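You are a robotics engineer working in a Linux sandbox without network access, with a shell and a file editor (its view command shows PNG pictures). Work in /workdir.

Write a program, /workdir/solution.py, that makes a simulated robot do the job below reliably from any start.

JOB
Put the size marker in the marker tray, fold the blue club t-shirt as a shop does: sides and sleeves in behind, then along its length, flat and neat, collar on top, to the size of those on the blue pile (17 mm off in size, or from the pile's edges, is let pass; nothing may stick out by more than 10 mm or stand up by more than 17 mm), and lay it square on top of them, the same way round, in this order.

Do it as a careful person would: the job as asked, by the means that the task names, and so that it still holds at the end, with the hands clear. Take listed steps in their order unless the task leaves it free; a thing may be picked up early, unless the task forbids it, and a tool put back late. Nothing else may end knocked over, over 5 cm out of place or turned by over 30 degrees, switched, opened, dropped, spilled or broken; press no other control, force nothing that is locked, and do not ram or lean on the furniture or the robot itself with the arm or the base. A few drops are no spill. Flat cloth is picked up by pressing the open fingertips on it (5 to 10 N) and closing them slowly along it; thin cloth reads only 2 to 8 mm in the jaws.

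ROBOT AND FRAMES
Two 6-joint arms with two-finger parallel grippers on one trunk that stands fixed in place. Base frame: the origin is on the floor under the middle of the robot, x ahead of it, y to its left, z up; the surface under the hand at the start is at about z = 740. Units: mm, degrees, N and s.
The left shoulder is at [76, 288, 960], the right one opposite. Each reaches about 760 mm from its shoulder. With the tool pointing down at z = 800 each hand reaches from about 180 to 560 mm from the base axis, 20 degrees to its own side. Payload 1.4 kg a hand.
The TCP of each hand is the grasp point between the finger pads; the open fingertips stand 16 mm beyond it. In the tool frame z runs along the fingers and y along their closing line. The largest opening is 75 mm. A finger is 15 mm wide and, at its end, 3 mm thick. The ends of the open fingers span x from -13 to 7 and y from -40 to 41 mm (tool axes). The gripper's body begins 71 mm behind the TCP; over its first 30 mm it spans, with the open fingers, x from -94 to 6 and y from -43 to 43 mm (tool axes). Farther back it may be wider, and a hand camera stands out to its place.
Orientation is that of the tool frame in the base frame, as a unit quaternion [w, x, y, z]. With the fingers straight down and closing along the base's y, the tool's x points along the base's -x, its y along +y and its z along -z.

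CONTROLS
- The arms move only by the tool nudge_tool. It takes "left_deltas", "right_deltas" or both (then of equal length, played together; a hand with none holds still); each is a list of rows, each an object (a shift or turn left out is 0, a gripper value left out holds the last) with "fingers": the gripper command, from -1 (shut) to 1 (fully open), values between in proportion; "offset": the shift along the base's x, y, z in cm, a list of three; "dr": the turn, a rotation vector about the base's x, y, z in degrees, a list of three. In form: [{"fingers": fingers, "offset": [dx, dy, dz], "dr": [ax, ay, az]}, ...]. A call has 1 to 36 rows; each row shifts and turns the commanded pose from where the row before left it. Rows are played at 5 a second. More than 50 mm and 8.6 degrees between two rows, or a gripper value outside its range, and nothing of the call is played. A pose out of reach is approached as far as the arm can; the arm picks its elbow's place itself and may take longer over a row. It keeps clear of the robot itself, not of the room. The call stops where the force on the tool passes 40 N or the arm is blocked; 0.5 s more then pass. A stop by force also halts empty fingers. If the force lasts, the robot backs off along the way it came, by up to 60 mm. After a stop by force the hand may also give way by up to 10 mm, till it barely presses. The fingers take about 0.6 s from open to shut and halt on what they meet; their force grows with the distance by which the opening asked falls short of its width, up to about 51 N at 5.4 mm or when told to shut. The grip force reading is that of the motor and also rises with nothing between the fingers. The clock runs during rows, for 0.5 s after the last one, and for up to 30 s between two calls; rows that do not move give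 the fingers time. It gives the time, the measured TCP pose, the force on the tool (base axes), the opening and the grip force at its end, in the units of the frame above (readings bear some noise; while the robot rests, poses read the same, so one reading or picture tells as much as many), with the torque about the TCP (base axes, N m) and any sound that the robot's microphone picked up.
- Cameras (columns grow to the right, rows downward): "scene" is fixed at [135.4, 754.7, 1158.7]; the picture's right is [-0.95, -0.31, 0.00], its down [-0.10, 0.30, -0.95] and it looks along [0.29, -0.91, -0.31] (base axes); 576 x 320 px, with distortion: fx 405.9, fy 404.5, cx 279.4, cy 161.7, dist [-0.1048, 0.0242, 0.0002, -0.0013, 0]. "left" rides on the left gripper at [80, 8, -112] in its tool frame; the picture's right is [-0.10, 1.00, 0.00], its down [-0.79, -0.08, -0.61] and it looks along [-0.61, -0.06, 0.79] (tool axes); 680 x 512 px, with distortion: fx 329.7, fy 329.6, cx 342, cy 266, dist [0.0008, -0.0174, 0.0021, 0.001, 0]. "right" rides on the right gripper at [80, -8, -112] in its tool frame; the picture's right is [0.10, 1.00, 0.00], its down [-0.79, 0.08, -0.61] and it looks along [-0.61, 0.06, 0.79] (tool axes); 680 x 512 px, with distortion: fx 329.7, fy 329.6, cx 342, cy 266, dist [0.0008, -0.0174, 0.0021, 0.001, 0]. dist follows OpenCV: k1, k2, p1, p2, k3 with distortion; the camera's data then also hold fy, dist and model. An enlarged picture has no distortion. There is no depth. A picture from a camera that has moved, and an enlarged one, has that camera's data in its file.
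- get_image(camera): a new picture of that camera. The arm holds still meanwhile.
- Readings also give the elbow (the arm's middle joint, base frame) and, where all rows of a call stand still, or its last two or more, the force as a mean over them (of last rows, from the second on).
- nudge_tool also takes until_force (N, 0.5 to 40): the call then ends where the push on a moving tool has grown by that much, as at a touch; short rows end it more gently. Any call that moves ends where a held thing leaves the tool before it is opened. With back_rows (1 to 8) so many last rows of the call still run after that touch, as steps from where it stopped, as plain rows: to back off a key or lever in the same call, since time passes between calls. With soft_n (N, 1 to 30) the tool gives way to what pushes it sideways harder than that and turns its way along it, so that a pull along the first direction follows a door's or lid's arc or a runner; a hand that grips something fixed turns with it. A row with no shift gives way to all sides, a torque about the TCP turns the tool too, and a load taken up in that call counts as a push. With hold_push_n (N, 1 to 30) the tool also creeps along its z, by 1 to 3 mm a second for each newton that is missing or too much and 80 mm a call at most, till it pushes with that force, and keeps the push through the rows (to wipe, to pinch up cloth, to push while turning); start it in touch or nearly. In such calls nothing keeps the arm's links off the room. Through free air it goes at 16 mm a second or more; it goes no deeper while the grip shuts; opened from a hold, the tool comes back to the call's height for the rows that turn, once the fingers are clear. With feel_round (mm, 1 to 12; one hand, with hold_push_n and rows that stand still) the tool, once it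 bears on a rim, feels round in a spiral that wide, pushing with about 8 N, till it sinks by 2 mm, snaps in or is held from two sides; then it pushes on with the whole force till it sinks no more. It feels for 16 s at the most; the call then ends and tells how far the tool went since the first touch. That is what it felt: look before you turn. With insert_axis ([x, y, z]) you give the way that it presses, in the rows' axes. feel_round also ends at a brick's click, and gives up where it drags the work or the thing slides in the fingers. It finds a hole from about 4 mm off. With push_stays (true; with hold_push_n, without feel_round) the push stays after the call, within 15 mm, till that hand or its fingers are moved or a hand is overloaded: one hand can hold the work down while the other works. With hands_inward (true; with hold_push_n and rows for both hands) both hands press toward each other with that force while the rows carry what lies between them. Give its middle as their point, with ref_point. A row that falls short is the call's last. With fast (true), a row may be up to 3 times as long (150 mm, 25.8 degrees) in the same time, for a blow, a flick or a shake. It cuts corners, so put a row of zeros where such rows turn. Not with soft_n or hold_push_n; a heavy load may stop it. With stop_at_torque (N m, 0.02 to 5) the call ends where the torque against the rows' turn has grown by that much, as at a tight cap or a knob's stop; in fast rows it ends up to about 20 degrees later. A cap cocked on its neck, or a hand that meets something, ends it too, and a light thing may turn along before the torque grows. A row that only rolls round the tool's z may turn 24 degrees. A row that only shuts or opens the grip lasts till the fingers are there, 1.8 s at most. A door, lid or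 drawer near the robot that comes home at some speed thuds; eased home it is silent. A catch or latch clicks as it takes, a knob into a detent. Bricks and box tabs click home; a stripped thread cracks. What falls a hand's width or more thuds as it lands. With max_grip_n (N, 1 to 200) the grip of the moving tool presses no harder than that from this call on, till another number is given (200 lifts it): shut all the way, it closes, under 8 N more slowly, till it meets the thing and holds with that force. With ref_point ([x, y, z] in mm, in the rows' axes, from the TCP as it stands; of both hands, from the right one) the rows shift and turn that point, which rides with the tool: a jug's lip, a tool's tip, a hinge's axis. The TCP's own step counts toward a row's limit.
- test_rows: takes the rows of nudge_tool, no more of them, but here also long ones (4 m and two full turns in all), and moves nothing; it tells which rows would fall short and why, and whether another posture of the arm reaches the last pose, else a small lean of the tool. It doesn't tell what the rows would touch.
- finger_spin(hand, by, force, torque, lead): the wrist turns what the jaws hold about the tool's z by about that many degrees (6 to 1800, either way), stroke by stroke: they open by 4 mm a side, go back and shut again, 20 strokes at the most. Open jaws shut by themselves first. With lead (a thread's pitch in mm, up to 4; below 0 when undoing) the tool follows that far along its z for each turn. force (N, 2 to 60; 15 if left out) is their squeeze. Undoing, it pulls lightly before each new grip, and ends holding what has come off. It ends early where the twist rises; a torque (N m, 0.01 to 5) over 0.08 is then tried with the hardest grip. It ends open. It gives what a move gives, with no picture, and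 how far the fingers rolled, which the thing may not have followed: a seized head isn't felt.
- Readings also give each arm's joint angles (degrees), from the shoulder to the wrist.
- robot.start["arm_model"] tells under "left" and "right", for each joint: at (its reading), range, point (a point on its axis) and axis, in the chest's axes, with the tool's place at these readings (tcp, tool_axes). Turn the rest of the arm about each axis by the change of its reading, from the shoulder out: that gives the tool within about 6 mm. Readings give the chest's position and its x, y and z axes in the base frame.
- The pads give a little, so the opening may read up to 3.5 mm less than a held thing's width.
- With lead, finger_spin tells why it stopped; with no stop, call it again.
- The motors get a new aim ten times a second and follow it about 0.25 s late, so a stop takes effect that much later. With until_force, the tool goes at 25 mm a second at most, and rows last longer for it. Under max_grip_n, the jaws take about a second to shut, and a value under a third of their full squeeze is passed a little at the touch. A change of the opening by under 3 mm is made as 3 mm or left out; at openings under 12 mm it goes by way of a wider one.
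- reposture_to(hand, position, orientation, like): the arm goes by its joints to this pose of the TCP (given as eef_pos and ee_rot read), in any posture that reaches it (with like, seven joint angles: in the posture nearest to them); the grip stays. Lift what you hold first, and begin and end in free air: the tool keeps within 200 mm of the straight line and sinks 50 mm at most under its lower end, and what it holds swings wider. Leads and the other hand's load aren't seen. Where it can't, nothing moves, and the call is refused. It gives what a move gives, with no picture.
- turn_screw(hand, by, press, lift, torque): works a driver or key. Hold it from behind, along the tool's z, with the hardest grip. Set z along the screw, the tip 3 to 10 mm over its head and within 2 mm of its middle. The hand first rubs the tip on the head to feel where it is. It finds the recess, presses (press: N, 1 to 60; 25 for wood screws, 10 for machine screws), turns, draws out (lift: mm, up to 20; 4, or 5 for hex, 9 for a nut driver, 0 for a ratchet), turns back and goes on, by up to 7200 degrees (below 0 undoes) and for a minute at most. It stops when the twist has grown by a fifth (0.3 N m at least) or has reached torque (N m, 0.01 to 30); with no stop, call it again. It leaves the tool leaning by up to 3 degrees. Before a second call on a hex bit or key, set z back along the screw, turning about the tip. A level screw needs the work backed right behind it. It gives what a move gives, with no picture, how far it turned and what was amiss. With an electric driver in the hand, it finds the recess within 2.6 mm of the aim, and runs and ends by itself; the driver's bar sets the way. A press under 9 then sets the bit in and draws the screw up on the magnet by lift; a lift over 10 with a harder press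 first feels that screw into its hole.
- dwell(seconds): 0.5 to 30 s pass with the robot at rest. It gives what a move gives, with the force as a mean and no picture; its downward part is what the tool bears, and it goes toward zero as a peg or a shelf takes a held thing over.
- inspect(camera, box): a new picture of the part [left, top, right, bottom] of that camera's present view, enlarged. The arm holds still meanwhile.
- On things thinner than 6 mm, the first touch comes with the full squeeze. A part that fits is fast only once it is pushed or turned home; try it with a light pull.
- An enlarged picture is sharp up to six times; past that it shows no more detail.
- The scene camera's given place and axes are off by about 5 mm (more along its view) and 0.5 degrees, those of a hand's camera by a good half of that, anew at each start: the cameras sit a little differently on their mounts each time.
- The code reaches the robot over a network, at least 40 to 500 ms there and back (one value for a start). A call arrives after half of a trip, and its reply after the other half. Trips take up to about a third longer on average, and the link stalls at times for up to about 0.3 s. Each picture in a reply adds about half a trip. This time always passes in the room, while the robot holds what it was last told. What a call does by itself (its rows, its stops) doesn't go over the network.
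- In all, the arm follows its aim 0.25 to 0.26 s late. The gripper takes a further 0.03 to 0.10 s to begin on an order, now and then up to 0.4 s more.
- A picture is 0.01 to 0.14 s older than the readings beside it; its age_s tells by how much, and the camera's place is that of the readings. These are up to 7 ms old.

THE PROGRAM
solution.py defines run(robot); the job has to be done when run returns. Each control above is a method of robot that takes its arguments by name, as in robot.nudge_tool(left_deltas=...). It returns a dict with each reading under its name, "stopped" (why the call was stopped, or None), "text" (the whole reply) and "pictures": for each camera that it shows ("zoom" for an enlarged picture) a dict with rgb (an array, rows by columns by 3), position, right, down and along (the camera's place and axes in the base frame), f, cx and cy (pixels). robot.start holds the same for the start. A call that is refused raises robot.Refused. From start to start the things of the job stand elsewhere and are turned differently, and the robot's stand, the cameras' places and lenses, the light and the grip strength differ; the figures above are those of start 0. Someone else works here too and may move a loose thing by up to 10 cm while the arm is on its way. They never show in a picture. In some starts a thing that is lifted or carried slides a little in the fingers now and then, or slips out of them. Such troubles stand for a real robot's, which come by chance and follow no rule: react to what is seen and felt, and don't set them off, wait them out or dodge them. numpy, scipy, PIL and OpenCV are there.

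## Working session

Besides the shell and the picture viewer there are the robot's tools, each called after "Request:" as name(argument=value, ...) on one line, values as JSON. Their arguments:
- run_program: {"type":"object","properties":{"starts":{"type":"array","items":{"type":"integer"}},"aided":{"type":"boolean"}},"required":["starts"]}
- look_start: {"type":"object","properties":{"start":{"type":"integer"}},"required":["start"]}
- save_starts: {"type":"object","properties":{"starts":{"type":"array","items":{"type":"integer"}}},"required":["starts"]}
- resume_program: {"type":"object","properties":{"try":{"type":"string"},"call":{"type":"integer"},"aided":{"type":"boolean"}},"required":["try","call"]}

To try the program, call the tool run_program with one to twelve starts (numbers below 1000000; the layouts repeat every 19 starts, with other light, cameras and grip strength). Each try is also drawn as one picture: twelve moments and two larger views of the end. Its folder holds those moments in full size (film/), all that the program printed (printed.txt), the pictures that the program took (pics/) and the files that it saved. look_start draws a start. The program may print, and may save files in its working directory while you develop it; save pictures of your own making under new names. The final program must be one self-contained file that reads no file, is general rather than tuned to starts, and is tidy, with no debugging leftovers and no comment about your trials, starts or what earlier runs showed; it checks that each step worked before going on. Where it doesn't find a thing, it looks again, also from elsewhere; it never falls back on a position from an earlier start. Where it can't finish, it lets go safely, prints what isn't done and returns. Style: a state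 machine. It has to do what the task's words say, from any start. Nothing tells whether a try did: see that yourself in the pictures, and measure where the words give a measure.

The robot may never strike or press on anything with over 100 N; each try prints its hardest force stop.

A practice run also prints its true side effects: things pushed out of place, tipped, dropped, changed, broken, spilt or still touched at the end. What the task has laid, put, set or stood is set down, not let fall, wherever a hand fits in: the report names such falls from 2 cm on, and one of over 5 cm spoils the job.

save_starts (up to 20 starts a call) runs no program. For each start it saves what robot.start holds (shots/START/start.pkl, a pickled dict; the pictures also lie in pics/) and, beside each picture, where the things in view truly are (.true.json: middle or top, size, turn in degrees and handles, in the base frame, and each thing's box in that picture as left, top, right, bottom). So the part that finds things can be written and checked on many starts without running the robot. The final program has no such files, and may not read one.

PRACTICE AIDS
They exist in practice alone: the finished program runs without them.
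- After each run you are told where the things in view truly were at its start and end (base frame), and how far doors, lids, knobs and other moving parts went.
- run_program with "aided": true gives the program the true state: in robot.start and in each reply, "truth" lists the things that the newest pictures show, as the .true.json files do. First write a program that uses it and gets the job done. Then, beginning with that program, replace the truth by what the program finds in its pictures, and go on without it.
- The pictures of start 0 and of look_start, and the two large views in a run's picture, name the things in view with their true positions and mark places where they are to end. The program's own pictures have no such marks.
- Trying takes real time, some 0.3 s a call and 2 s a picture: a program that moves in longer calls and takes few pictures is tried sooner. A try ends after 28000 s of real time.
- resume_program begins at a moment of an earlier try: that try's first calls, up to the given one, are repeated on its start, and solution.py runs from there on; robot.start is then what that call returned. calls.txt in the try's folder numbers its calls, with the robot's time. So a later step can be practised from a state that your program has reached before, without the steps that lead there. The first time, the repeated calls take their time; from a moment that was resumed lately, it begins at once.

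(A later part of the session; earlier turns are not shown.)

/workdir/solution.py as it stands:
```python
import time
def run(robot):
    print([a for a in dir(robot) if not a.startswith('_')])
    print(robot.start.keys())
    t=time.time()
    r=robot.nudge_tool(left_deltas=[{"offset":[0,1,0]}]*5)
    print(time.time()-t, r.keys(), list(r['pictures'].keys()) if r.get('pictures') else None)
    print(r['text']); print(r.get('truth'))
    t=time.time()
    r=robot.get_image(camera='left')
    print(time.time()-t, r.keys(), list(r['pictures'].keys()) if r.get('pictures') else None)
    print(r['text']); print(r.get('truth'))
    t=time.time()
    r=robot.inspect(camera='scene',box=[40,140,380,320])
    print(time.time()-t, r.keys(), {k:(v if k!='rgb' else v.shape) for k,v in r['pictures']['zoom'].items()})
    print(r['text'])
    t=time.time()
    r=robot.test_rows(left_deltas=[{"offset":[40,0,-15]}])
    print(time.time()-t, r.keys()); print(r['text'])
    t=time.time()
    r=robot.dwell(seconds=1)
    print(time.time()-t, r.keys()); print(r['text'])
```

View /workdir/tmp/a.png

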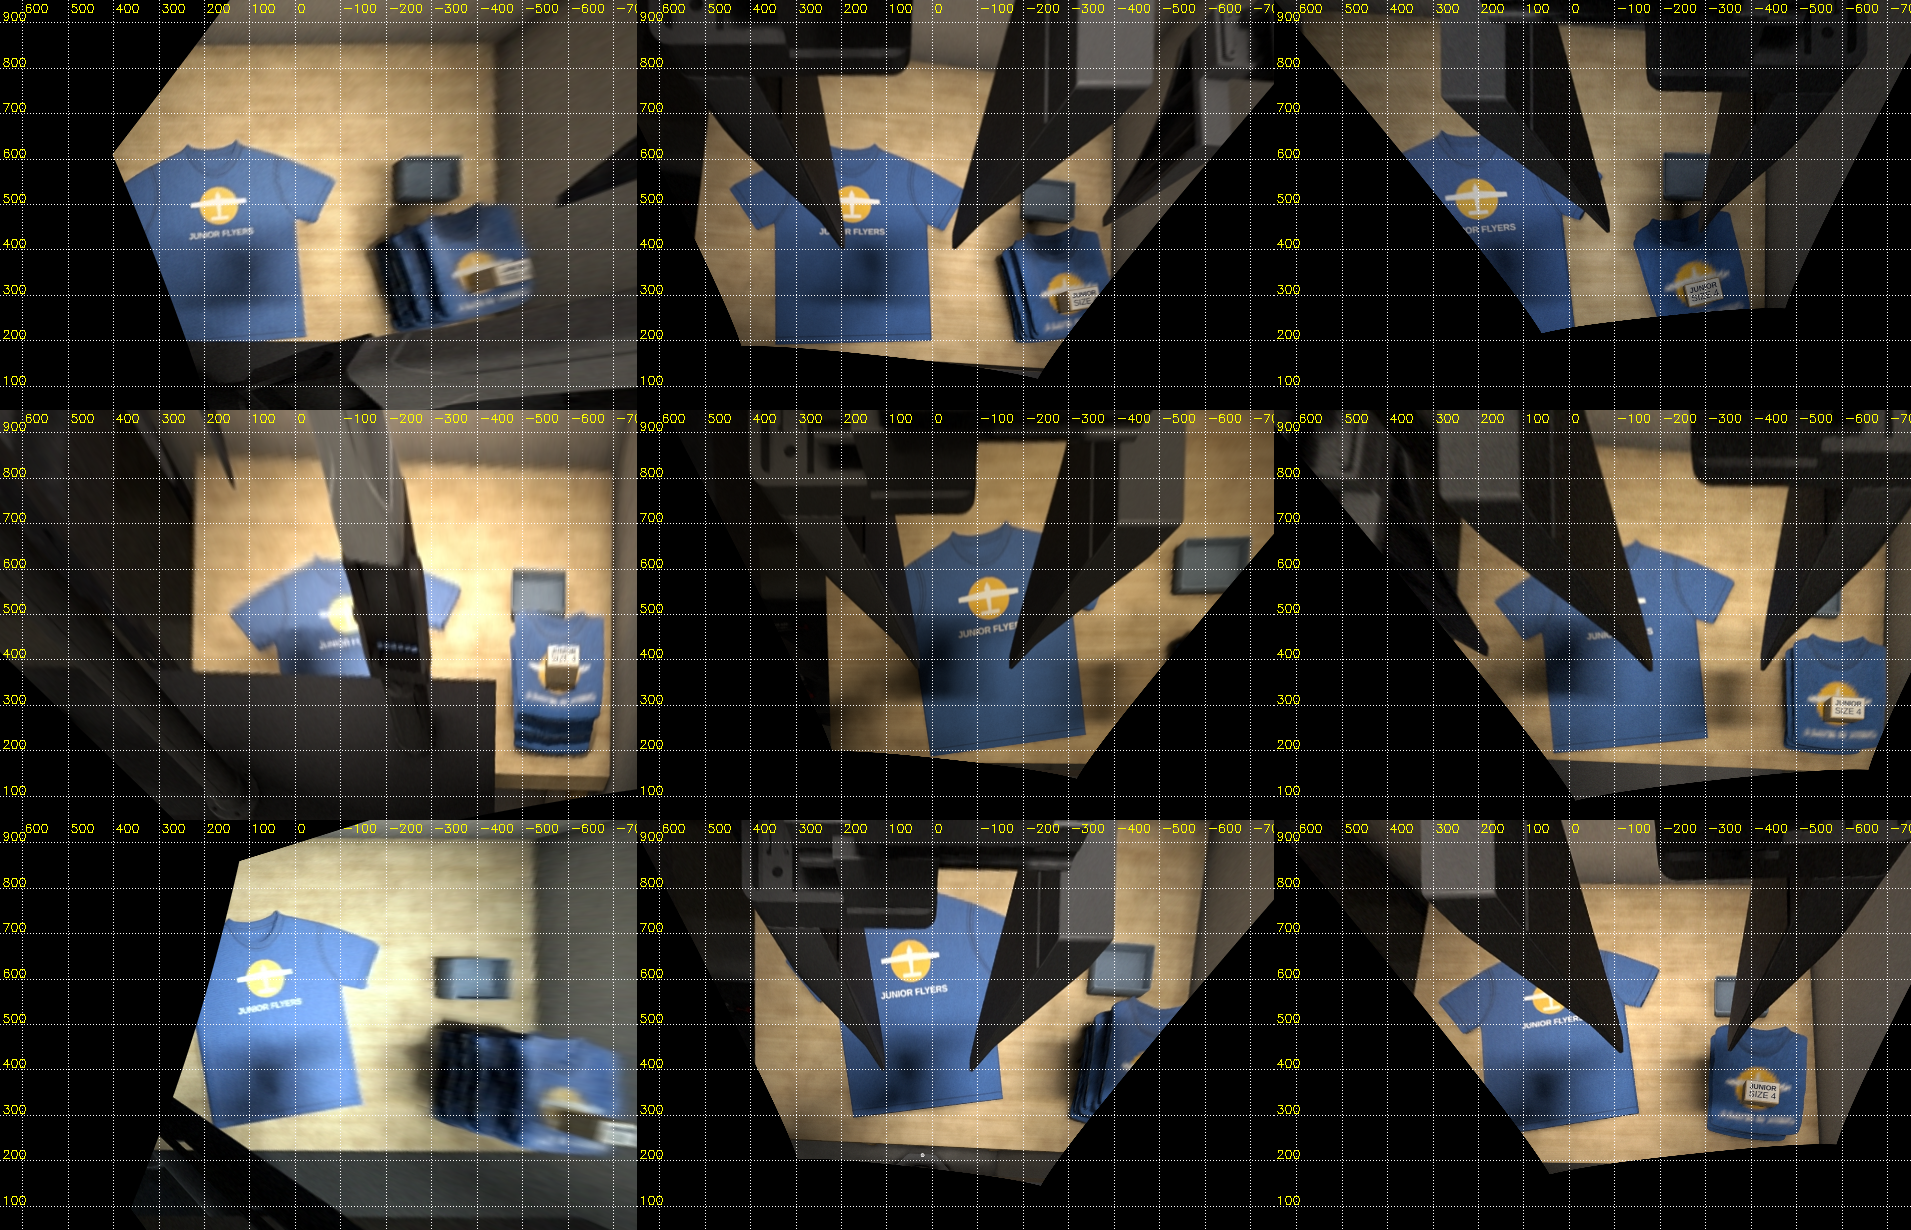

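```bash
cd /workdir && cat > lib0.py <<'EOF'
import numpy as np, time, cv2
from scipy.spatial.transform import Rotation as Rot
DOWN=Rot.from_matrix(np.diag([-1.,1,-1]))
def ori(yaw=0,tilt=0,spin=0):
    """tool leaning by tilt toward the heading yaw; spin about own axis (ccw from above)"""
    return Rot.from_euler('z',yaw,degrees=True)*Rot.from_euler('y',-tilt,degrees=True)*Rot.from_euler('z',spin,degrees=True)*DOWN
class Rig:
    def __init__(s,robot):
        s.r=robot; s.last=robot.start; s.n=0
    def pos(s,h): return np.array(s.last[h+'_eef_pos'],float)
    def rot(s,h):
        q=s.last[h+'_ee_rot']; return Rot.from_quat([q[1],q[2],q[3],q[0]])
    def nudge(s,tag='',**kw):
        t=time.time()
        s.last=r=s.r.nudge_tool(**kw)
        msg=f"[{tag}] t={r['time_s']} rt={time.time()-t:.1f} stop={r['stopped']}"
        for h in ('left','right'):
            if h+'_deltas' in kw: msg+=f" | {h[0]} {r[h+'_eef_pos']} F{r[h+'_ft_force']} w{r[h+'_gripper_width']} g{r[h+'_grip_force']}"
        print(msg)
        return r
    def path(s,tag='',step=25,astep=6,hold=0,**ways):
        """ways: hand -> list of (pos, rot or None, fingers or None)"""
        kw={k:ways.pop(k) for k in list(ways) if k not in('left','right')}
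        cur={h:(s.pos(h),s.rot(h)) for h in ways}; rows={h:[] for h in ways}
        for i in range(len(next(iter(ways.values())))):
            d={}
            for h in ways:
                p,R,f=(list(ways[h][i])+[None,None])[:3]
                p=np.array(p,float); R=cur[h][1] if R is None else R
                d[h]=(p-cur[h][0],np.degrees((R*cur[h][1].inv()).as_rotvec()),f); cur[h]=(p,R)
            n=int(np.ceil(max(max(np.linalg.norm(a)/step,np.linalg.norm(b)/astep,1) for a,b,f in d.values())))
            for h,(a,b,f) in d.items():
                row={'offset':list(a/10/n),'dr':list(b/n)}
                if f is not None: row['fingers']=f
                rows[h]+=[row]*n
        for h in rows: rows[h]+=[{'offset':[0,0,0]}]*hold
        N=len(next(iter(rows.values())))
        for k in range(0,N,36):
            r=s.nudge(tag,**{h+'_deltas':v[k:k+36] for h,v in rows.items()},**kw)
            if r['stopped']: break
        return r
    def pic(s,cam):
        r=s.r.get_image(camera=cam)
        for o in r.get('truth') or []:
            if o['name']=='blue club t-shirt': print('   truth',{k:v for k,v in o.items() if k not in('name','corners')})
        return r['pictures'][cam]
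def truth(r,name):
    return [o for o in r['truth'] if o['name']==name][0]
def fing(w): return float(np.clip(w/37.5-1,-1,1))
EOF
cat > mk.sh <<'EOF'
#!/bin/bash
cat lib0.py "$1" > solution.py
EOF
chmod +x mk.sh
cat > e1.py <<'EOF'
def run(robot):
    g=Rig(robot)
    sh=truth(robot.start,'blue club t-shirt')
    c=np.array(sh['own_corners']); v=(c[0]-c[1]); v/=np.linalg.norm(v); u=np.array([v[1],-v[0],0]); yaw=np.degrees(np.arctan2(u[1],u[0]))
    pl=c[0]-45*v+22*u; pr=c[1]+45*v+22*u
    R=ori(yaw)
    up=np.array([0,0,1.])
    print(pl,pr)
    g.path('above',step=40,left=[(pl+60*up,R,fing(50))],right=[(pr+60*up,R,fing(50))])
    for i in range(2): g.nudge('zero',left_deltas=[{'offset':[0,0,0]}]*2,right_deltas=[{'offset':[0,0,0]}]*2)
    g.pic('left');g.pic('right');g.pic('scene')
    for h in('left','right'):
        r=g.nudge('touch',**{h+'_deltas':[{'offset':[0,0,-0.4]}]*20},until_force=5)
        print(r['text'])
    g.pic('left');g.pic('right')
    rows=[{'fingers':fing(50)}]*3+[{'fingers':fing(w)} for w in np.linspace(50,0,12)]+[{'fingers':-1}]*2
    r=g.nudge('pinch',left_deltas=rows,right_deltas=rows,hold_push_n=7)
    print(r['text'])
    g.pic('left');g.pic('right');g.pic('scene')
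    g.path('lift',step=20,left=[(pl+100*up,R)],right=[(pr+100*up,R)])
    g.pic('left');g.pic('right');g.pic('scene')
    R2=ori(yaw,50)
    g.path('lift',step=25,left=[(pl+400*up+100*u,R2)],right=[(pr+400*up+100*u,R2)])
    g.pic('left');g.pic('scene')
EOF
./mk.sh e1.py
cat > sheet.py <<'EOF'
import sys,cv2,glob,numpy as np,os
# usage: sheet.py out cols w files...
out,cols,w=sys.argv[1],int(sys.argv[2]),int(sys.argv[3]); fs=sys.argv[4:]
ims=[]
for f in fs:
    im=cv2.imread(f); im=cv2.resize(im,(w,int(im.shape[0]*w/im.shape[1])),interpolation=cv2.INTER_AREA)
    im=(255*(im/255.)**0.75).astype(np.uint8)
    cv2.putText(im,os.path.basename(f)[:-4],(5,16),0,0.5,(0,255,0),1); ims.append(im)
rows=[]
for k in range(0,len(ims),cols):
    r=ims[k:k+cols]; h=max(i.shape[0] for i in r); R=np.zeros((h,w*cols,3),np.uint8)
    for j,i in enumerate(r): R[:i.shape[0],j*w:(j+1)*w]=i
    rows.append(R)
cv2.imwrite(out,np.vstack(rows))
EOF
```

```text
(no output)
```

Request:
run_program(starts=[15], aided=true)

```text
start 15: the program ran to its end; ended at 33 s after 21 calls; force stops 0; side effects: cs tee is still touched; picture: runs/003_start15/film.png
truly, at the start (base frame, mm): size marker middle [282.0, -316.0, 812.0], turned -88.0 degrees; tray top [555.0, -325.0, 744.0], turned -90.0 degrees; blue club t-shirt middle [506.0, 99.0, 742.0], its own corners (two of the hem, then the upper outer ends) [[246.0, 216.0, 742.0], [313.0, -110.0, 742.0], [669.0, -125.0, 743.0], [568.0, 369.0, 743.0]], the middle of its top edge [705.0, 140.0, 742.0], 100% lying open; folded club t-shirt middle [327.0, -315.0, 792.0], turned -88.0 degrees; folded club t-shirt middle [335.0, -307.0, 771.0], turned -86.0 degrees; folded club t-shirt middle [329.0, -316.0, 750.0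], turned -89.0 degrees; marker tray middle [555.0, -325.0, 748.0], turned -90.0 degrees
truly, at the end (base frame, mm): size marker middle [282.0, -316.0, 812.0], turned -88.0 degrees; blue club t-shirt middle [431.0, 82.0, 966.0], its own corners (two of the hem, then the upper outer ends) [[379.0, 206.0, 1095.0], [426.0, -42.0, 1113.0], [450.0, -86.0, 837.0], [381.0, 249.0, 830.0]], the middle of its top edge [410.0, 72.0, 766.0], 16% lying open
-0.1, 9.0]
right_mean force: [-0.02, 0.35, 8.29]
right_ft_torque: [0.01, -0.05, 0.0]
right_gripper_width: 2.9
right_grip_force: 50.3
right_joint angles: [38.9, 42.5, 0.0, 99.8, 38.0, 88.5, 27.4]
right_elbow: [213.9, -174.9, 1155.0]
left joints allow a turn about the tool's z of: [160.0, -80.0]
right joints allow a turn about the tool's z of: [90.0, -150.0]
chest position: [-0.1, -0.1, 959.9]
chest axes: [[1.0, 0.0, 0.0002], [0.0, 1.0, 0.0], [-0.0002, 0.0, 1.0]]
   truth {'centre': [499.0, 99.0, 743.0], 'top_z': 758.0, 'own_corners': [[250.0, 193.0, 745.0], [310.0, -85.0, 744.0], [659.0, -125.0, 743.0], [561.0, 367.0, 743.0]], 'lies_open': 1.0, 'neck': [697.0, 138.0, 742.0]}
   truth {'centre': [499.0, 99.0, 743.0], 'top_z': 758.0, 'own_corners': [[250.0, 193.0, 745.0], [310.0, -85.0, 744.0], [659.0, -125.0, 743.0], [561.0, 367.0, 743.0]], 'lies_open': 1.0, 'neck': [697.0, 138.0, 742.0]}
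   truth {'centre': [499.0, 99.0, 743.0], 'top_z': 758.0, 'own_corners': [[250.0, 193.0, 745.0], [310.0, -85.0, 744.0], [659.0, -125.0, 743.0], [561.0, 367.0, 743.0]], 'lies_open': 1.0, 'neck': [697.0, 138.0, 742.0]}
[lift] t=26.0 rt=13.1 stop=None | l [282.0, 174.1, 839.3] F[0.4, -1.0, -2.4] w3.0 g49.9 | r [328.5, -58.1, 835.3] F[0.2, 1.3, -1.5] w2.9 g49.8
   truth {'centre': [487.0, 98.0, 759.0], 'top_z': 835.0, 'own_corners': [[256.0, 182.0, 806.0], [315.0, -71.0, 797.0], [646.0, -125.0, 743.0], [545.0, 367.0, 743.0]], 'lies_open': 0.96, 'neck': [680.0, 138.0, 742.0]}
   truth {'centre': [487.0, 98.0, 759.0], 'top_z': 835.0, 'own_corners': [[256.0, 182.0, 806.0], [315.0, -71.0, 797.0], [646.0, -125.0, 743.0], [545.0, 367.0, 743.0]], 'lies_open': 0.96, 'neck': [680.0, 138.0, 742.0]}
   truth {'centre': [487.0, 98.0, 759.0], 'top_z': 835.0, 'own_corners': [[256.0, 182.0, 806.0], [315.0, -71.0, 797.0], [646.0, -125.0, 743.0], [545.0, 367.0, 743.0]], 'lies_open': 0.96, 'neck': [680.0, 138.0, 742.0]}
[lift] t=31.2 rt=19.6 stop=None | l [373.8, 192.3, 1143.9] F[-0.3, -0.6, -2.0] w3.0 g49.8 | r [421.6, -39.6, 1146.2] F[-2.1, -0.9, -3.8] w2.9 g49.4
   truth {'centre': [431.0, 82.0, 966.0], 'top_z': 1161.0, 'own_corners': [[379.0, 207.0, 1095.0], [426.0, -42.0, 1113.0], [445.0, -79.0, 836.0], [377.0, 238.0, 829.0]], 'lies_open': 0.16, 'neck': [414.0, 73.0, 765.0]}
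   truth {'centre': [428.0, 80.0, 966.0], 'top_z': 1161.0, 'own_corners': [[379.0, 207.0, 1095.0], [426.0, -42.0, 1113.0], [438.0, -87.0, 838.0], [374.0, 238.0, 829.0]], 'lies_open': 0.15, 'neck': [407.0, 71.0, 766.0]}
```

```bash
cd /workdir; grep -E '^\[|truth' runs/003_start15/printed.txt | head -20 | cut -c1-230; grep -vE '^\[|truth|^left_|^right_|^chest|^time|allow' runs/003_start15/printed.txt; python3 sheet.py tmp/a.png 4 480 $(ls runs/003_start15/pics/*.png | tail -n +4)
```

```text
[276.60871025 176.35019727 742.        ] [325.49046908 -61.49239047 742.        ]
[above] t=2.2 rt=1.3 stop=None | l [274.9, 178.7, 805.1] F[-0.4, 0.0, 1.4] w50.1 g0.1 | r [322.0, -61.6, 803.0] F[-1.9, -1.8, 0.2] w50.1 g0.0
[zero] t=3.5 rt=0.9 stop=None | l [277.0, 177.8, 804.3] F[-1.0, 0.1, 0.7] w50.1 g0.1 | r [322.7, -60.9, 802.9] F[-1.9, -1.1, -0.4] w50.1 g0.1
[zero] t=4.8 rt=0.9 stop=None | l [277.0, 177.8, 804.3] F[-1.0, -0.2, 0.4] w50.1 g0.1 | r [322.8, -60.9, 802.9] F[-1.7, -0.7, 0.9] w50.1 g0.0
   truth {'centre': [506.0, 99.0, 742.0], 'top_z': 748.0, 'own_corners': [[246.0, 216.0, 742.0], [313.0, -110.0, 742.0], [669.0, -125.0, 743.0], [568.0, 369.0, 743.0]], 'lies_open': 1.0, 'neck': [705.0, 140.0, 742.0]}
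   truth {'centre': [506.0, 99.0, 742.0], 'top_z': 748.0, 'own_corners': [[246.0, 216.0, 742.0], [313.0, -110.0, 742.0], [669.0, -125.0, 743.0], [568.0, 369.0, 743.0]], 'lies_open': 1.0, 'neck': [705.0, 140.0, 742.0]}
   truth {'centre': [506.0, 99.0, 742.0], 'top_z': 748.0, 'own_corners': [[246.0, 216.0, 742.0], [313.0, -110.0, 742.0], [669.0, -125.0, 743.0], [568.0, 369.0, 743.0]], 'lies_open': 1.0, 'neck': [705.0, 140.0, 742.0]}
[touch] t=10.2 rt=6.7 stop=stopped in row 14 (left hand): the force on the tool changed by as much as was asked; the commanded pose now lies on the row's line, as far along as the tool got | l [276.5, 176.8, 757.8] F[2.3, -0.4, 2.
[touch] t=14.0 rt=16.1 stop=stopped in row 14 (right hand): the force on the tool changed by as much as was asked; the commanded pose now lies on the row's line, as far along as the tool got | r [321.9, -60.9, 758.9] F[1.1, 0.8, 4
   truth {'centre': [506.0, 99.0, 742.0], 'top_z': 748.0, 'own_corners': [[246.0, 216.0, 743.0], [313.0, -111.0, 743.0], [669.0, -125.0, 742.0], [568.0, 369.0, 742.0]], 'lies_open': 1.0, 'neck': [705.0, 140.0, 742.0]}
   truth {'centre': [506.0, 99.0, 742.0], 'top_z': 748.0, 'own_corners': [[246.0, 216.0, 743.0], [313.0, -111.0, 743.0], [669.0, -125.0, 742.0], [568.0, 369.0, 742.0]], 'lies_open': 1.0, 'neck': [705.0, 140.0, 742.0]}
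[pinch] t=22.4 rt=47.6 stop=None | l [274.8, 174.4, 756.7] F[0.9, -0.4, 7.9] w3.0 g50.4 | r [320.8, -58.1, 757.7] F[-1.6, -0.1, 9.0] w2.9 g50.3
   truth {'centre': [499.0, 99.0, 743.0], 'top_z': 758.0, 'own_corners': [[250.0, 193.0, 745.0], [310.0, -85.0, 744.0], [659.0, -125.0, 743.0], [561.0, 367.0, 743.0]], 'lies_open': 1.0, 'neck': [697.0, 138.0, 742.0]}
   truth {'centre': [499.0, 99.0, 743.0], 'top_z': 758.0, 'own_corners': [[250.0, 193.0, 745.0], [310.0, -85.0, 744.0], [659.0, -125.0, 743.0], [561.0, 367.0, 743.0]], 'lies_open': 1.0, 'neck': [697.0, 138.0, 742.0]}
   truth {'centre': [499.0, 99.0, 743.0], 'top_z': 758.0, 'own_corners': [[250.0, 193.0, 745.0], [310.0, -85.0, 744.0], [659.0, -125.0, 743.0], [561.0, 367.0, 743.0]], 'lies_open': 1.0, 'neck': [697.0, 138.0, 742.0]}
[lift] t=26.0 rt=13.1 stop=None | l [282.0, 174.1, 839.3] F[0.4, -1.0, -2.4] w3.0 g49.9 | r [328.5, -58.1, 835.3] F[0.2, 1.3, -1.5] w2.9 g49.8
   truth {'centre': [487.0, 98.0, 759.0], 'top_z': 835.0, 'own_corners': [[256.0, 182.0, 806.0], [315.0, -71.0, 797.0], [646.0, -125.0, 743.0], [545.0, 367.0, 743.0]], 'lies_open': 0.96, 'neck': [680.0, 138.0, 742.0]}
   truth {'centre': [487.0, 98.0, 759.0], 'top_z': 835.0, 'own_corners': [[256.0, 182.0, 806.0], [315.0, -71.0, 797.0], [646.0, -125.0, 743.0], [545.0, 367.0, 743.0]], 'lies_open': 0.96, 'neck': [680.0, 138.0, 742.0]}
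   truth {'centre': [487.0, 98.0, 759.0], 'top_z': 835.0, 'own_corners': [[256.0, 182.0, 806.0], [315.0, -71.0, 797.0], [646.0, -125.0, 743.0], [545.0, 367.0, 743.0]], 'lies_open': 0.96, 'neck': [680.0, 138.0, 742.0]}
[lift] t=31.2 rt=19.6 stop=None | l [373.8, 192.3, 1143.9] F[-0.3, -0.6, -2.0] w3.0 g49.8 | r [421.6, -39.6, 1146.2] F[-2.1, -0.9, -3.8] w2.9 g49.4
stopped in row 14 (left hand): the force on the tool changed by as much as was asked; the commanded pose now lies on the row's line, as far along as the tool got
stopped in row 14 (right hand): the force on the tool changed by as much as was asked; the commanded pose now lies on the row's line, as far along as the tool got
```

View /workdir/tmp/a.png

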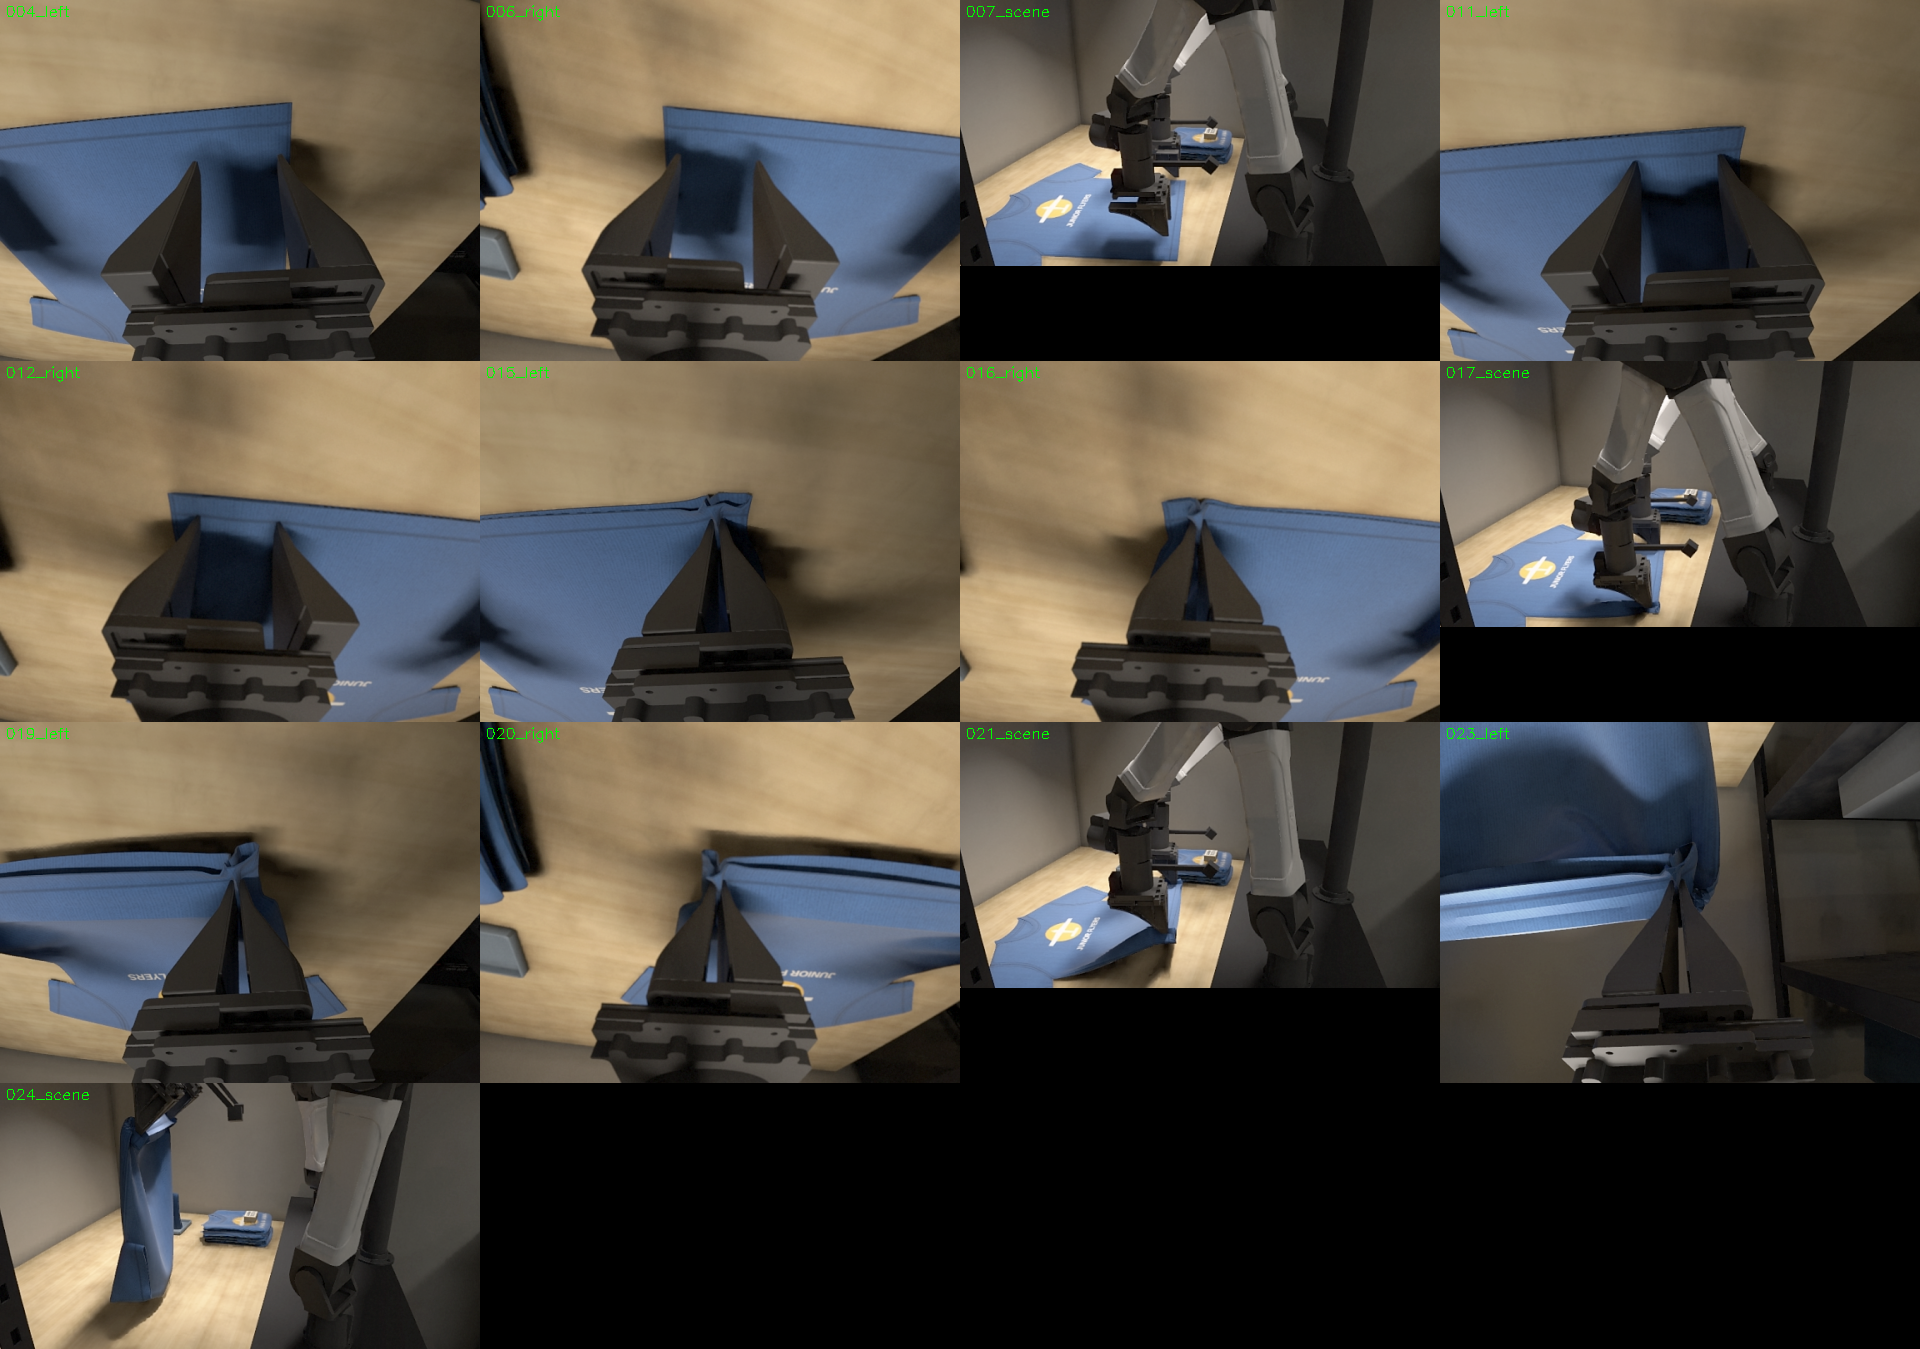

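```bash
cd /workdir
sed -i "s/s.r=robot; s.last=robot.start; s.n=0/s.r=robot; s.last=robot.start if 'left_eef_pos' in robot.start else robot.dwell(seconds=0.5)/" lib0.py
sed -i "s/stop={r\['stopped'\]}/stop={(r['stopped'] or '')[:70]}/" lib0.py
cat > e2.py <<'EOF'
def run(robot):
    g=Rig(robot)
    def P(x,z,y=100,w=122): return np.array([x,y+w,z]),np.array([x,y-w,z])
    def way(x,z,t,f=None):
        l,r=P(x,z); return (l,ori(0,t),f),(r,ori(0,t),f)
    def go(tag,ws,**kw): g.path(tag,left=[w[0] for w in ws],right=[w[1] for w in ws],**kw)
    go('back',[way(250,1145,50)],step=20)
    g.pic('scene')
    go('lay',[way(270,1105,45),way(440,945,40)],step=20)
    g.pic('scene')
    go('lay',[way(620,775,40),way(660,765,45)],step=20)
    g.pic('scene');g.pic('left')
    go('open',[way(660,765,45,0),way(660,765,45,0),way(670,790,45,0),way(640,900,50,1)],step=20)
    g.pic('scene');g.pic('left')
    go('away',[way(330,980,0)],step=45,astep=8)
    g.pic('scene');g.pic('left');g.pic('right')
EOF
./mk.sh e2.py; cat runs/003_start15/calls.txt | tail -4
```

```text
18 27.5 s get_image
19 31.2 s nudge_tool
20 31.6 s get_image
21 32.2 s get_image
```

Request:
resume_program(try="003_start15", call=19, aided=true)

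```text
start 15: the program ran to its end; ended at 52 s after 14 calls; force stops 0; side effects: none; picture: runs/004_start15/film.png
truly, at the start (base frame, mm): size marker middle [282.0, -316.0, 812.0], turned -88.0 degrees; tray top [555.0, -325.0, 744.0], turned -90.0 degrees; blue club t-shirt middle [506.0, 99.0, 742.0], its own corners (two of the hem, then the upper outer ends) [[246.0, 216.0, 742.0], [313.0, -110.0, 742.0], [669.0, -125.0, 743.0], [568.0, 369.0, 743.0]], the middle of its top edge [705.0, 140.0, 742.0], 100% lying open; folded club t-shirt middle [327.0, -315.0, 792.0], turned -88.0 degrees; folded club t-shirt middle [335.0, -307.0, 771.0], turned -86.0 degrees; folded club t-shirt middle [329.0, -316.0, 750.0], turned -89.0 degrees; marker tray middle [555.0, -325.0, 748.0], turned -90.0 degrees
truly, at the end (base frame, mm): size marker middle [282.0, -316.0, 812.0], turned -88.0 degrees; tray top [555.0, -325.0, 744.0], turned -90.0 degrees; blue club t-shirt middle [530.0, 97.0, 744.0], its own corners (two of the hem, then the upper outer ends) [[662.0, 245.0, 747.0], [645.0, -31.0, 745.0], [431.0, -140.0, 743.0], [425.0, 339.0, 742.0]], the middle of its top edge [342.0, 99.0, 745.0], 85% lying open; folded club t-shirt middle [327.0, -315.0, 792.0], turned -88.0 degrees; folded club t-shirt middle [335.0, -307.0, 771.0], turned -86.0 degrees; folded club t-shirt middle [329.0, -316.0, 750.0], turned -89.0 degrees; marker tray middle [555.0, -325.0, 748.0], turned -90.0 degrees
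re': [276.0, 102.0, 964.0], 'top_z': 1155.0, 'own_corners': [[256.0, 235.0, 1097.0], [260.0, -24.0, 1107.0], [257.0, -66.0, 832.0], [247.0, 268.0, 832.0]], 'lies_open': 0.14, 'neck': [249.0, 102.0, 764.0]}
[lay] t=38.3 rt=18.7 stop= | l [436.3, 224.2, 942.8] F[-3.0, -2.9, -0.8] w2.9 g50.1 | r [439.9, -22.8, 947.7] F[-2.4, 0.0, -1.2] w2.9 g50.0
   truth {'centre': [401.0, 98.0, 807.0], 'top_z': 960.0, 'own_corners': [[438.0, 235.0, 896.0], [443.0, -29.0, 911.0], [362.0, -93.0, 744.0], [323.0, 276.0, 753.0]], 'lies_open': 0.46, 'neck': [257.0, 91.0, 742.0]}
[lay] t=43.0 rt=21.4 stop= | l [659.3, 220.9, 768.9] F[-4.6, -1.2, 2.7] w2.9 g49.6 | r [663.2, -18.9, 769.3] F[-1.5, 0.5, 1.4] w2.9 g50.0
   truth {'centre': [533.0, 101.0, 745.0], 'top_z': 776.0, 'own_corners': [[654.0, 240.0, 744.0], [660.0, -23.0, 742.0], [432.0, -140.0, 745.0], [422.0, 338.0, 742.0]], 'lies_open': 0.83, 'neck': [342.0, 98.0, 745.0]}
   truth {'centre': [533.0, 101.0, 745.0], 'top_z': 776.0, 'own_corners': [[654.0, 240.0, 744.0], [660.0, -23.0, 742.0], [432.0, -140.0, 745.0], [422.0, 338.0, 742.0]], 'lies_open': 0.83, 'neck': [341.0, 98.0, 745.0]}
[open] t=45.6 rt=8.1 stop= | l [669.0, 227.8, 777.1] F[-3.9, 0.3, 1.0] w38.0 g0.1 | r [661.4, -32.2, 769.2] F[-2.0, -0.1, 1.3] w38.0 g0.3
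   truth {'centre': [534.0, 101.0, 744.0], 'top_z': 768.0, 'own_corners': [[661.0, 254.0, 747.0], [661.0, -23.0, 746.0], [432.0, -140.0, 745.0], [423.0, 338.0, 742.0]], 'lies_open': 0.86, 'neck': [342.0, 99.0, 745.0]}
   truth {'centre': [534.0, 101.0, 744.0], 'top_z': 768.0, 'own_corners': [[661.0, 254.0, 747.0], [661.0, -23.0, 746.0], [432.0, -140.0, 745.0], [423.0, 338.0, 742.0]], 'lies_open': 0.86, 'neck': [342.0, 99.0, 745.0]}
[away] t=49.7 rt=6.6 stop= | l [330.9, 224.9, 978.6] F[2.6, -0.9, 0.9] w38.0 g0.0 | r [332.8, -24.2, 975.4] F[-2.6, -2.4, -1.8] w38.0 g0.1
   truth {'centre': [530.0, 97.0, 744.0], 'top_z': 768.0, 'own_corners': [[662.0, 245.0, 747.0], [645.0, -31.0, 745.0], [431.0, -140.0, 743.0], [425.0, 339.0, 742.0]], 'lies_open': 0.85, 'neck': [342.0, 99.0, 745.0]}
   truth {'centre': [530.0, 97.0, 744.0], 'top_z': 768.0, 'own_corners': [[662.0, 245.0, 747.0], [645.0, -31.0, 745.0], [431.0, -140.0, 743.0], [425.0, 339.0, 742.0]], 'lies_open': 0.85, 'neck': [342.0, 99.0, 745.0]}
   truth {'centre': [530.0, 97.0, 744.0], 'top_z': 768.0, 'own_corners': [[662.0, 245.0, 747.0], [645.0, -31.0, 745.0], [431.0, -140.0, 743.0], [425.0, 339.0, 742.0]], 'lies_open': 0.85, 'neck': [342.0, 99.0, 745.0]}
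```

```bash
cd /workdir; grep -E '^\[' runs/004_start15/printed.txt | cut -c1-200; python3 sheet.py tmp/a.png 3 560 $(ls runs/004_start15/pics/*.png | tail -n 9)
```

```text
[back] t=33.9 rt=12.7 stop= | l [249.6, 221.6, 1145.7] F[0.7, -2.3, 0.2] w2.9 g49.6 | r [256.3, -20.0, 1141.5] F[0.1, 1.0, -2.8] w2.9 g50.0
[lay] t=38.3 rt=18.7 stop= | l [436.3, 224.2, 942.8] F[-3.0, -2.9, -0.8] w2.9 g50.1 | r [439.9, -22.8, 947.7] F[-2.4, 0.0, -1.2] w2.9 g50.0
[lay] t=43.0 rt=21.4 stop= | l [659.3, 220.9, 768.9] F[-4.6, -1.2, 2.7] w2.9 g49.6 | r [663.2, -18.9, 769.3] F[-1.5, 0.5, 1.4] w2.9 g50.0
[open] t=45.6 rt=8.1 stop= | l [669.0, 227.8, 777.1] F[-3.9, 0.3, 1.0] w38.0 g0.1 | r [661.4, -32.2, 769.2] F[-2.0, -0.1, 1.3] w38.0 g0.3
[away] t=49.7 rt=6.6 stop= | l [330.9, 224.9, 978.6] F[2.6, -0.9, 0.9] w38.0 g0.0 | r [332.8, -24.2, 975.4] F[-2.6, -2.4, -1.8] w38.0 g0.1
```

View /workdir/tmp/a.png

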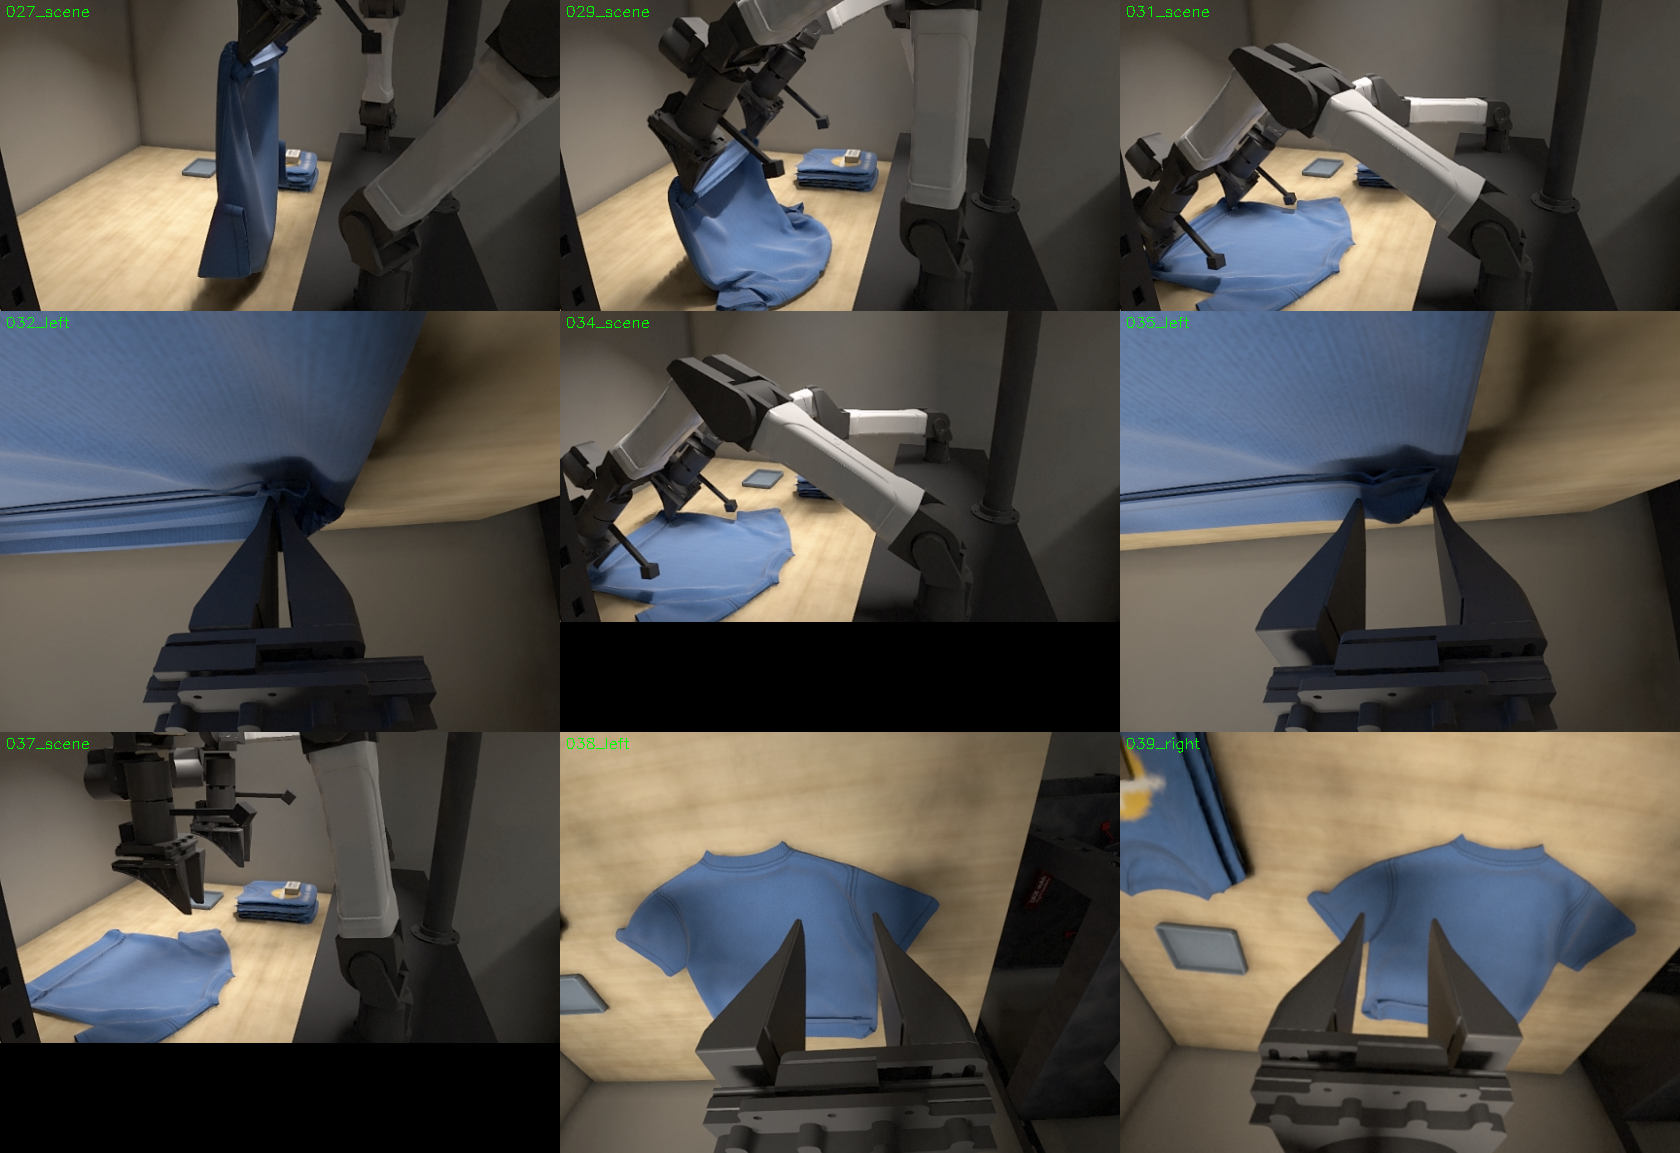

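```bash
cd /workdir && python3 - <<'EOF'
s=open('lib0.py').read()
s=s.replace("        print(msg)\n","""        print(msg)
        for l in r['text'].split('\\n'):
            if not(l.startswith(('left_','right_','chest','time_s','stopped in')) or 'allow a turn' in l): print('     !',l[:300])
""")
s=s.replace("if o['name']=='blue club t-shirt': print('   truth',{k:v for k,v in o.items() if k not in('name','corners')})","""if o['name']=='blue club t-shirt':
                m='   truth '+' '.join(f"{k}={np.array(v).astype(int).tolist() if k!='lies_open' else v}" for k,v in o.items() if k not in('name','corners')); s.sh=o
                if m!=getattr(s,'m',''): print(m)
                s.m=m""")
s+='''
def pinch(g,hands,w,n=4,push=7,wait=4):
    rows=[{'fingers':fing(w)}]*wait+[{'fingers':fing(x)} for x in np.linspace(w,0,n+1)[1:]]
    return g.nudge('pinch',**{h+'_deltas':rows for h in hands},hold_push_n=push)
UP=np.array([0,0,1.])
'''
open('lib0.py','w').write(s)
EOF
cat > e3.py <<'EOF'
def run(robot):
    g=Rig(robot)
    sh=truth(robot.start,'blue club t-shirt')
    c=np.array(sh['own_corners']); v=(c[0]-c[1]); v/=np.linalg.norm(v); u=np.array([v[1],-v[0],0]); yaw=np.degrees(np.arctan2(u[1],u[0]))
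    w=30
    pl=c[0]-20*v+22*u; pr=c[1]+20*v+8*u
    Rl=ori(yaw,0,-90); Rr=ori(yaw,0,90)
    g.path('above',step=40,astep=8,left=[(pl+60*UP,Rl,fing(w))],right=[(pr+60*UP,Rr,fing(w))])
    g.path('near',step=15,left=[(pl+24*UP,Rl,fing(w))],right=[(pr+24*UP,Rr,fing(w))])
    g.pic('left');g.pic('right')
    pinch(g,['left','right'],w,n=3)
    g.pic('left');g.pic('right')
    g.path('lift',step=20,left=[(pl+100*UP+30*u,Rl)],right=[(pr+100*UP+30*u,Rr)])
    g.pic('left');g.pic('right');g.pic('scene')
EOF
./mk.sh e3.py
```

```text
(no output)
```

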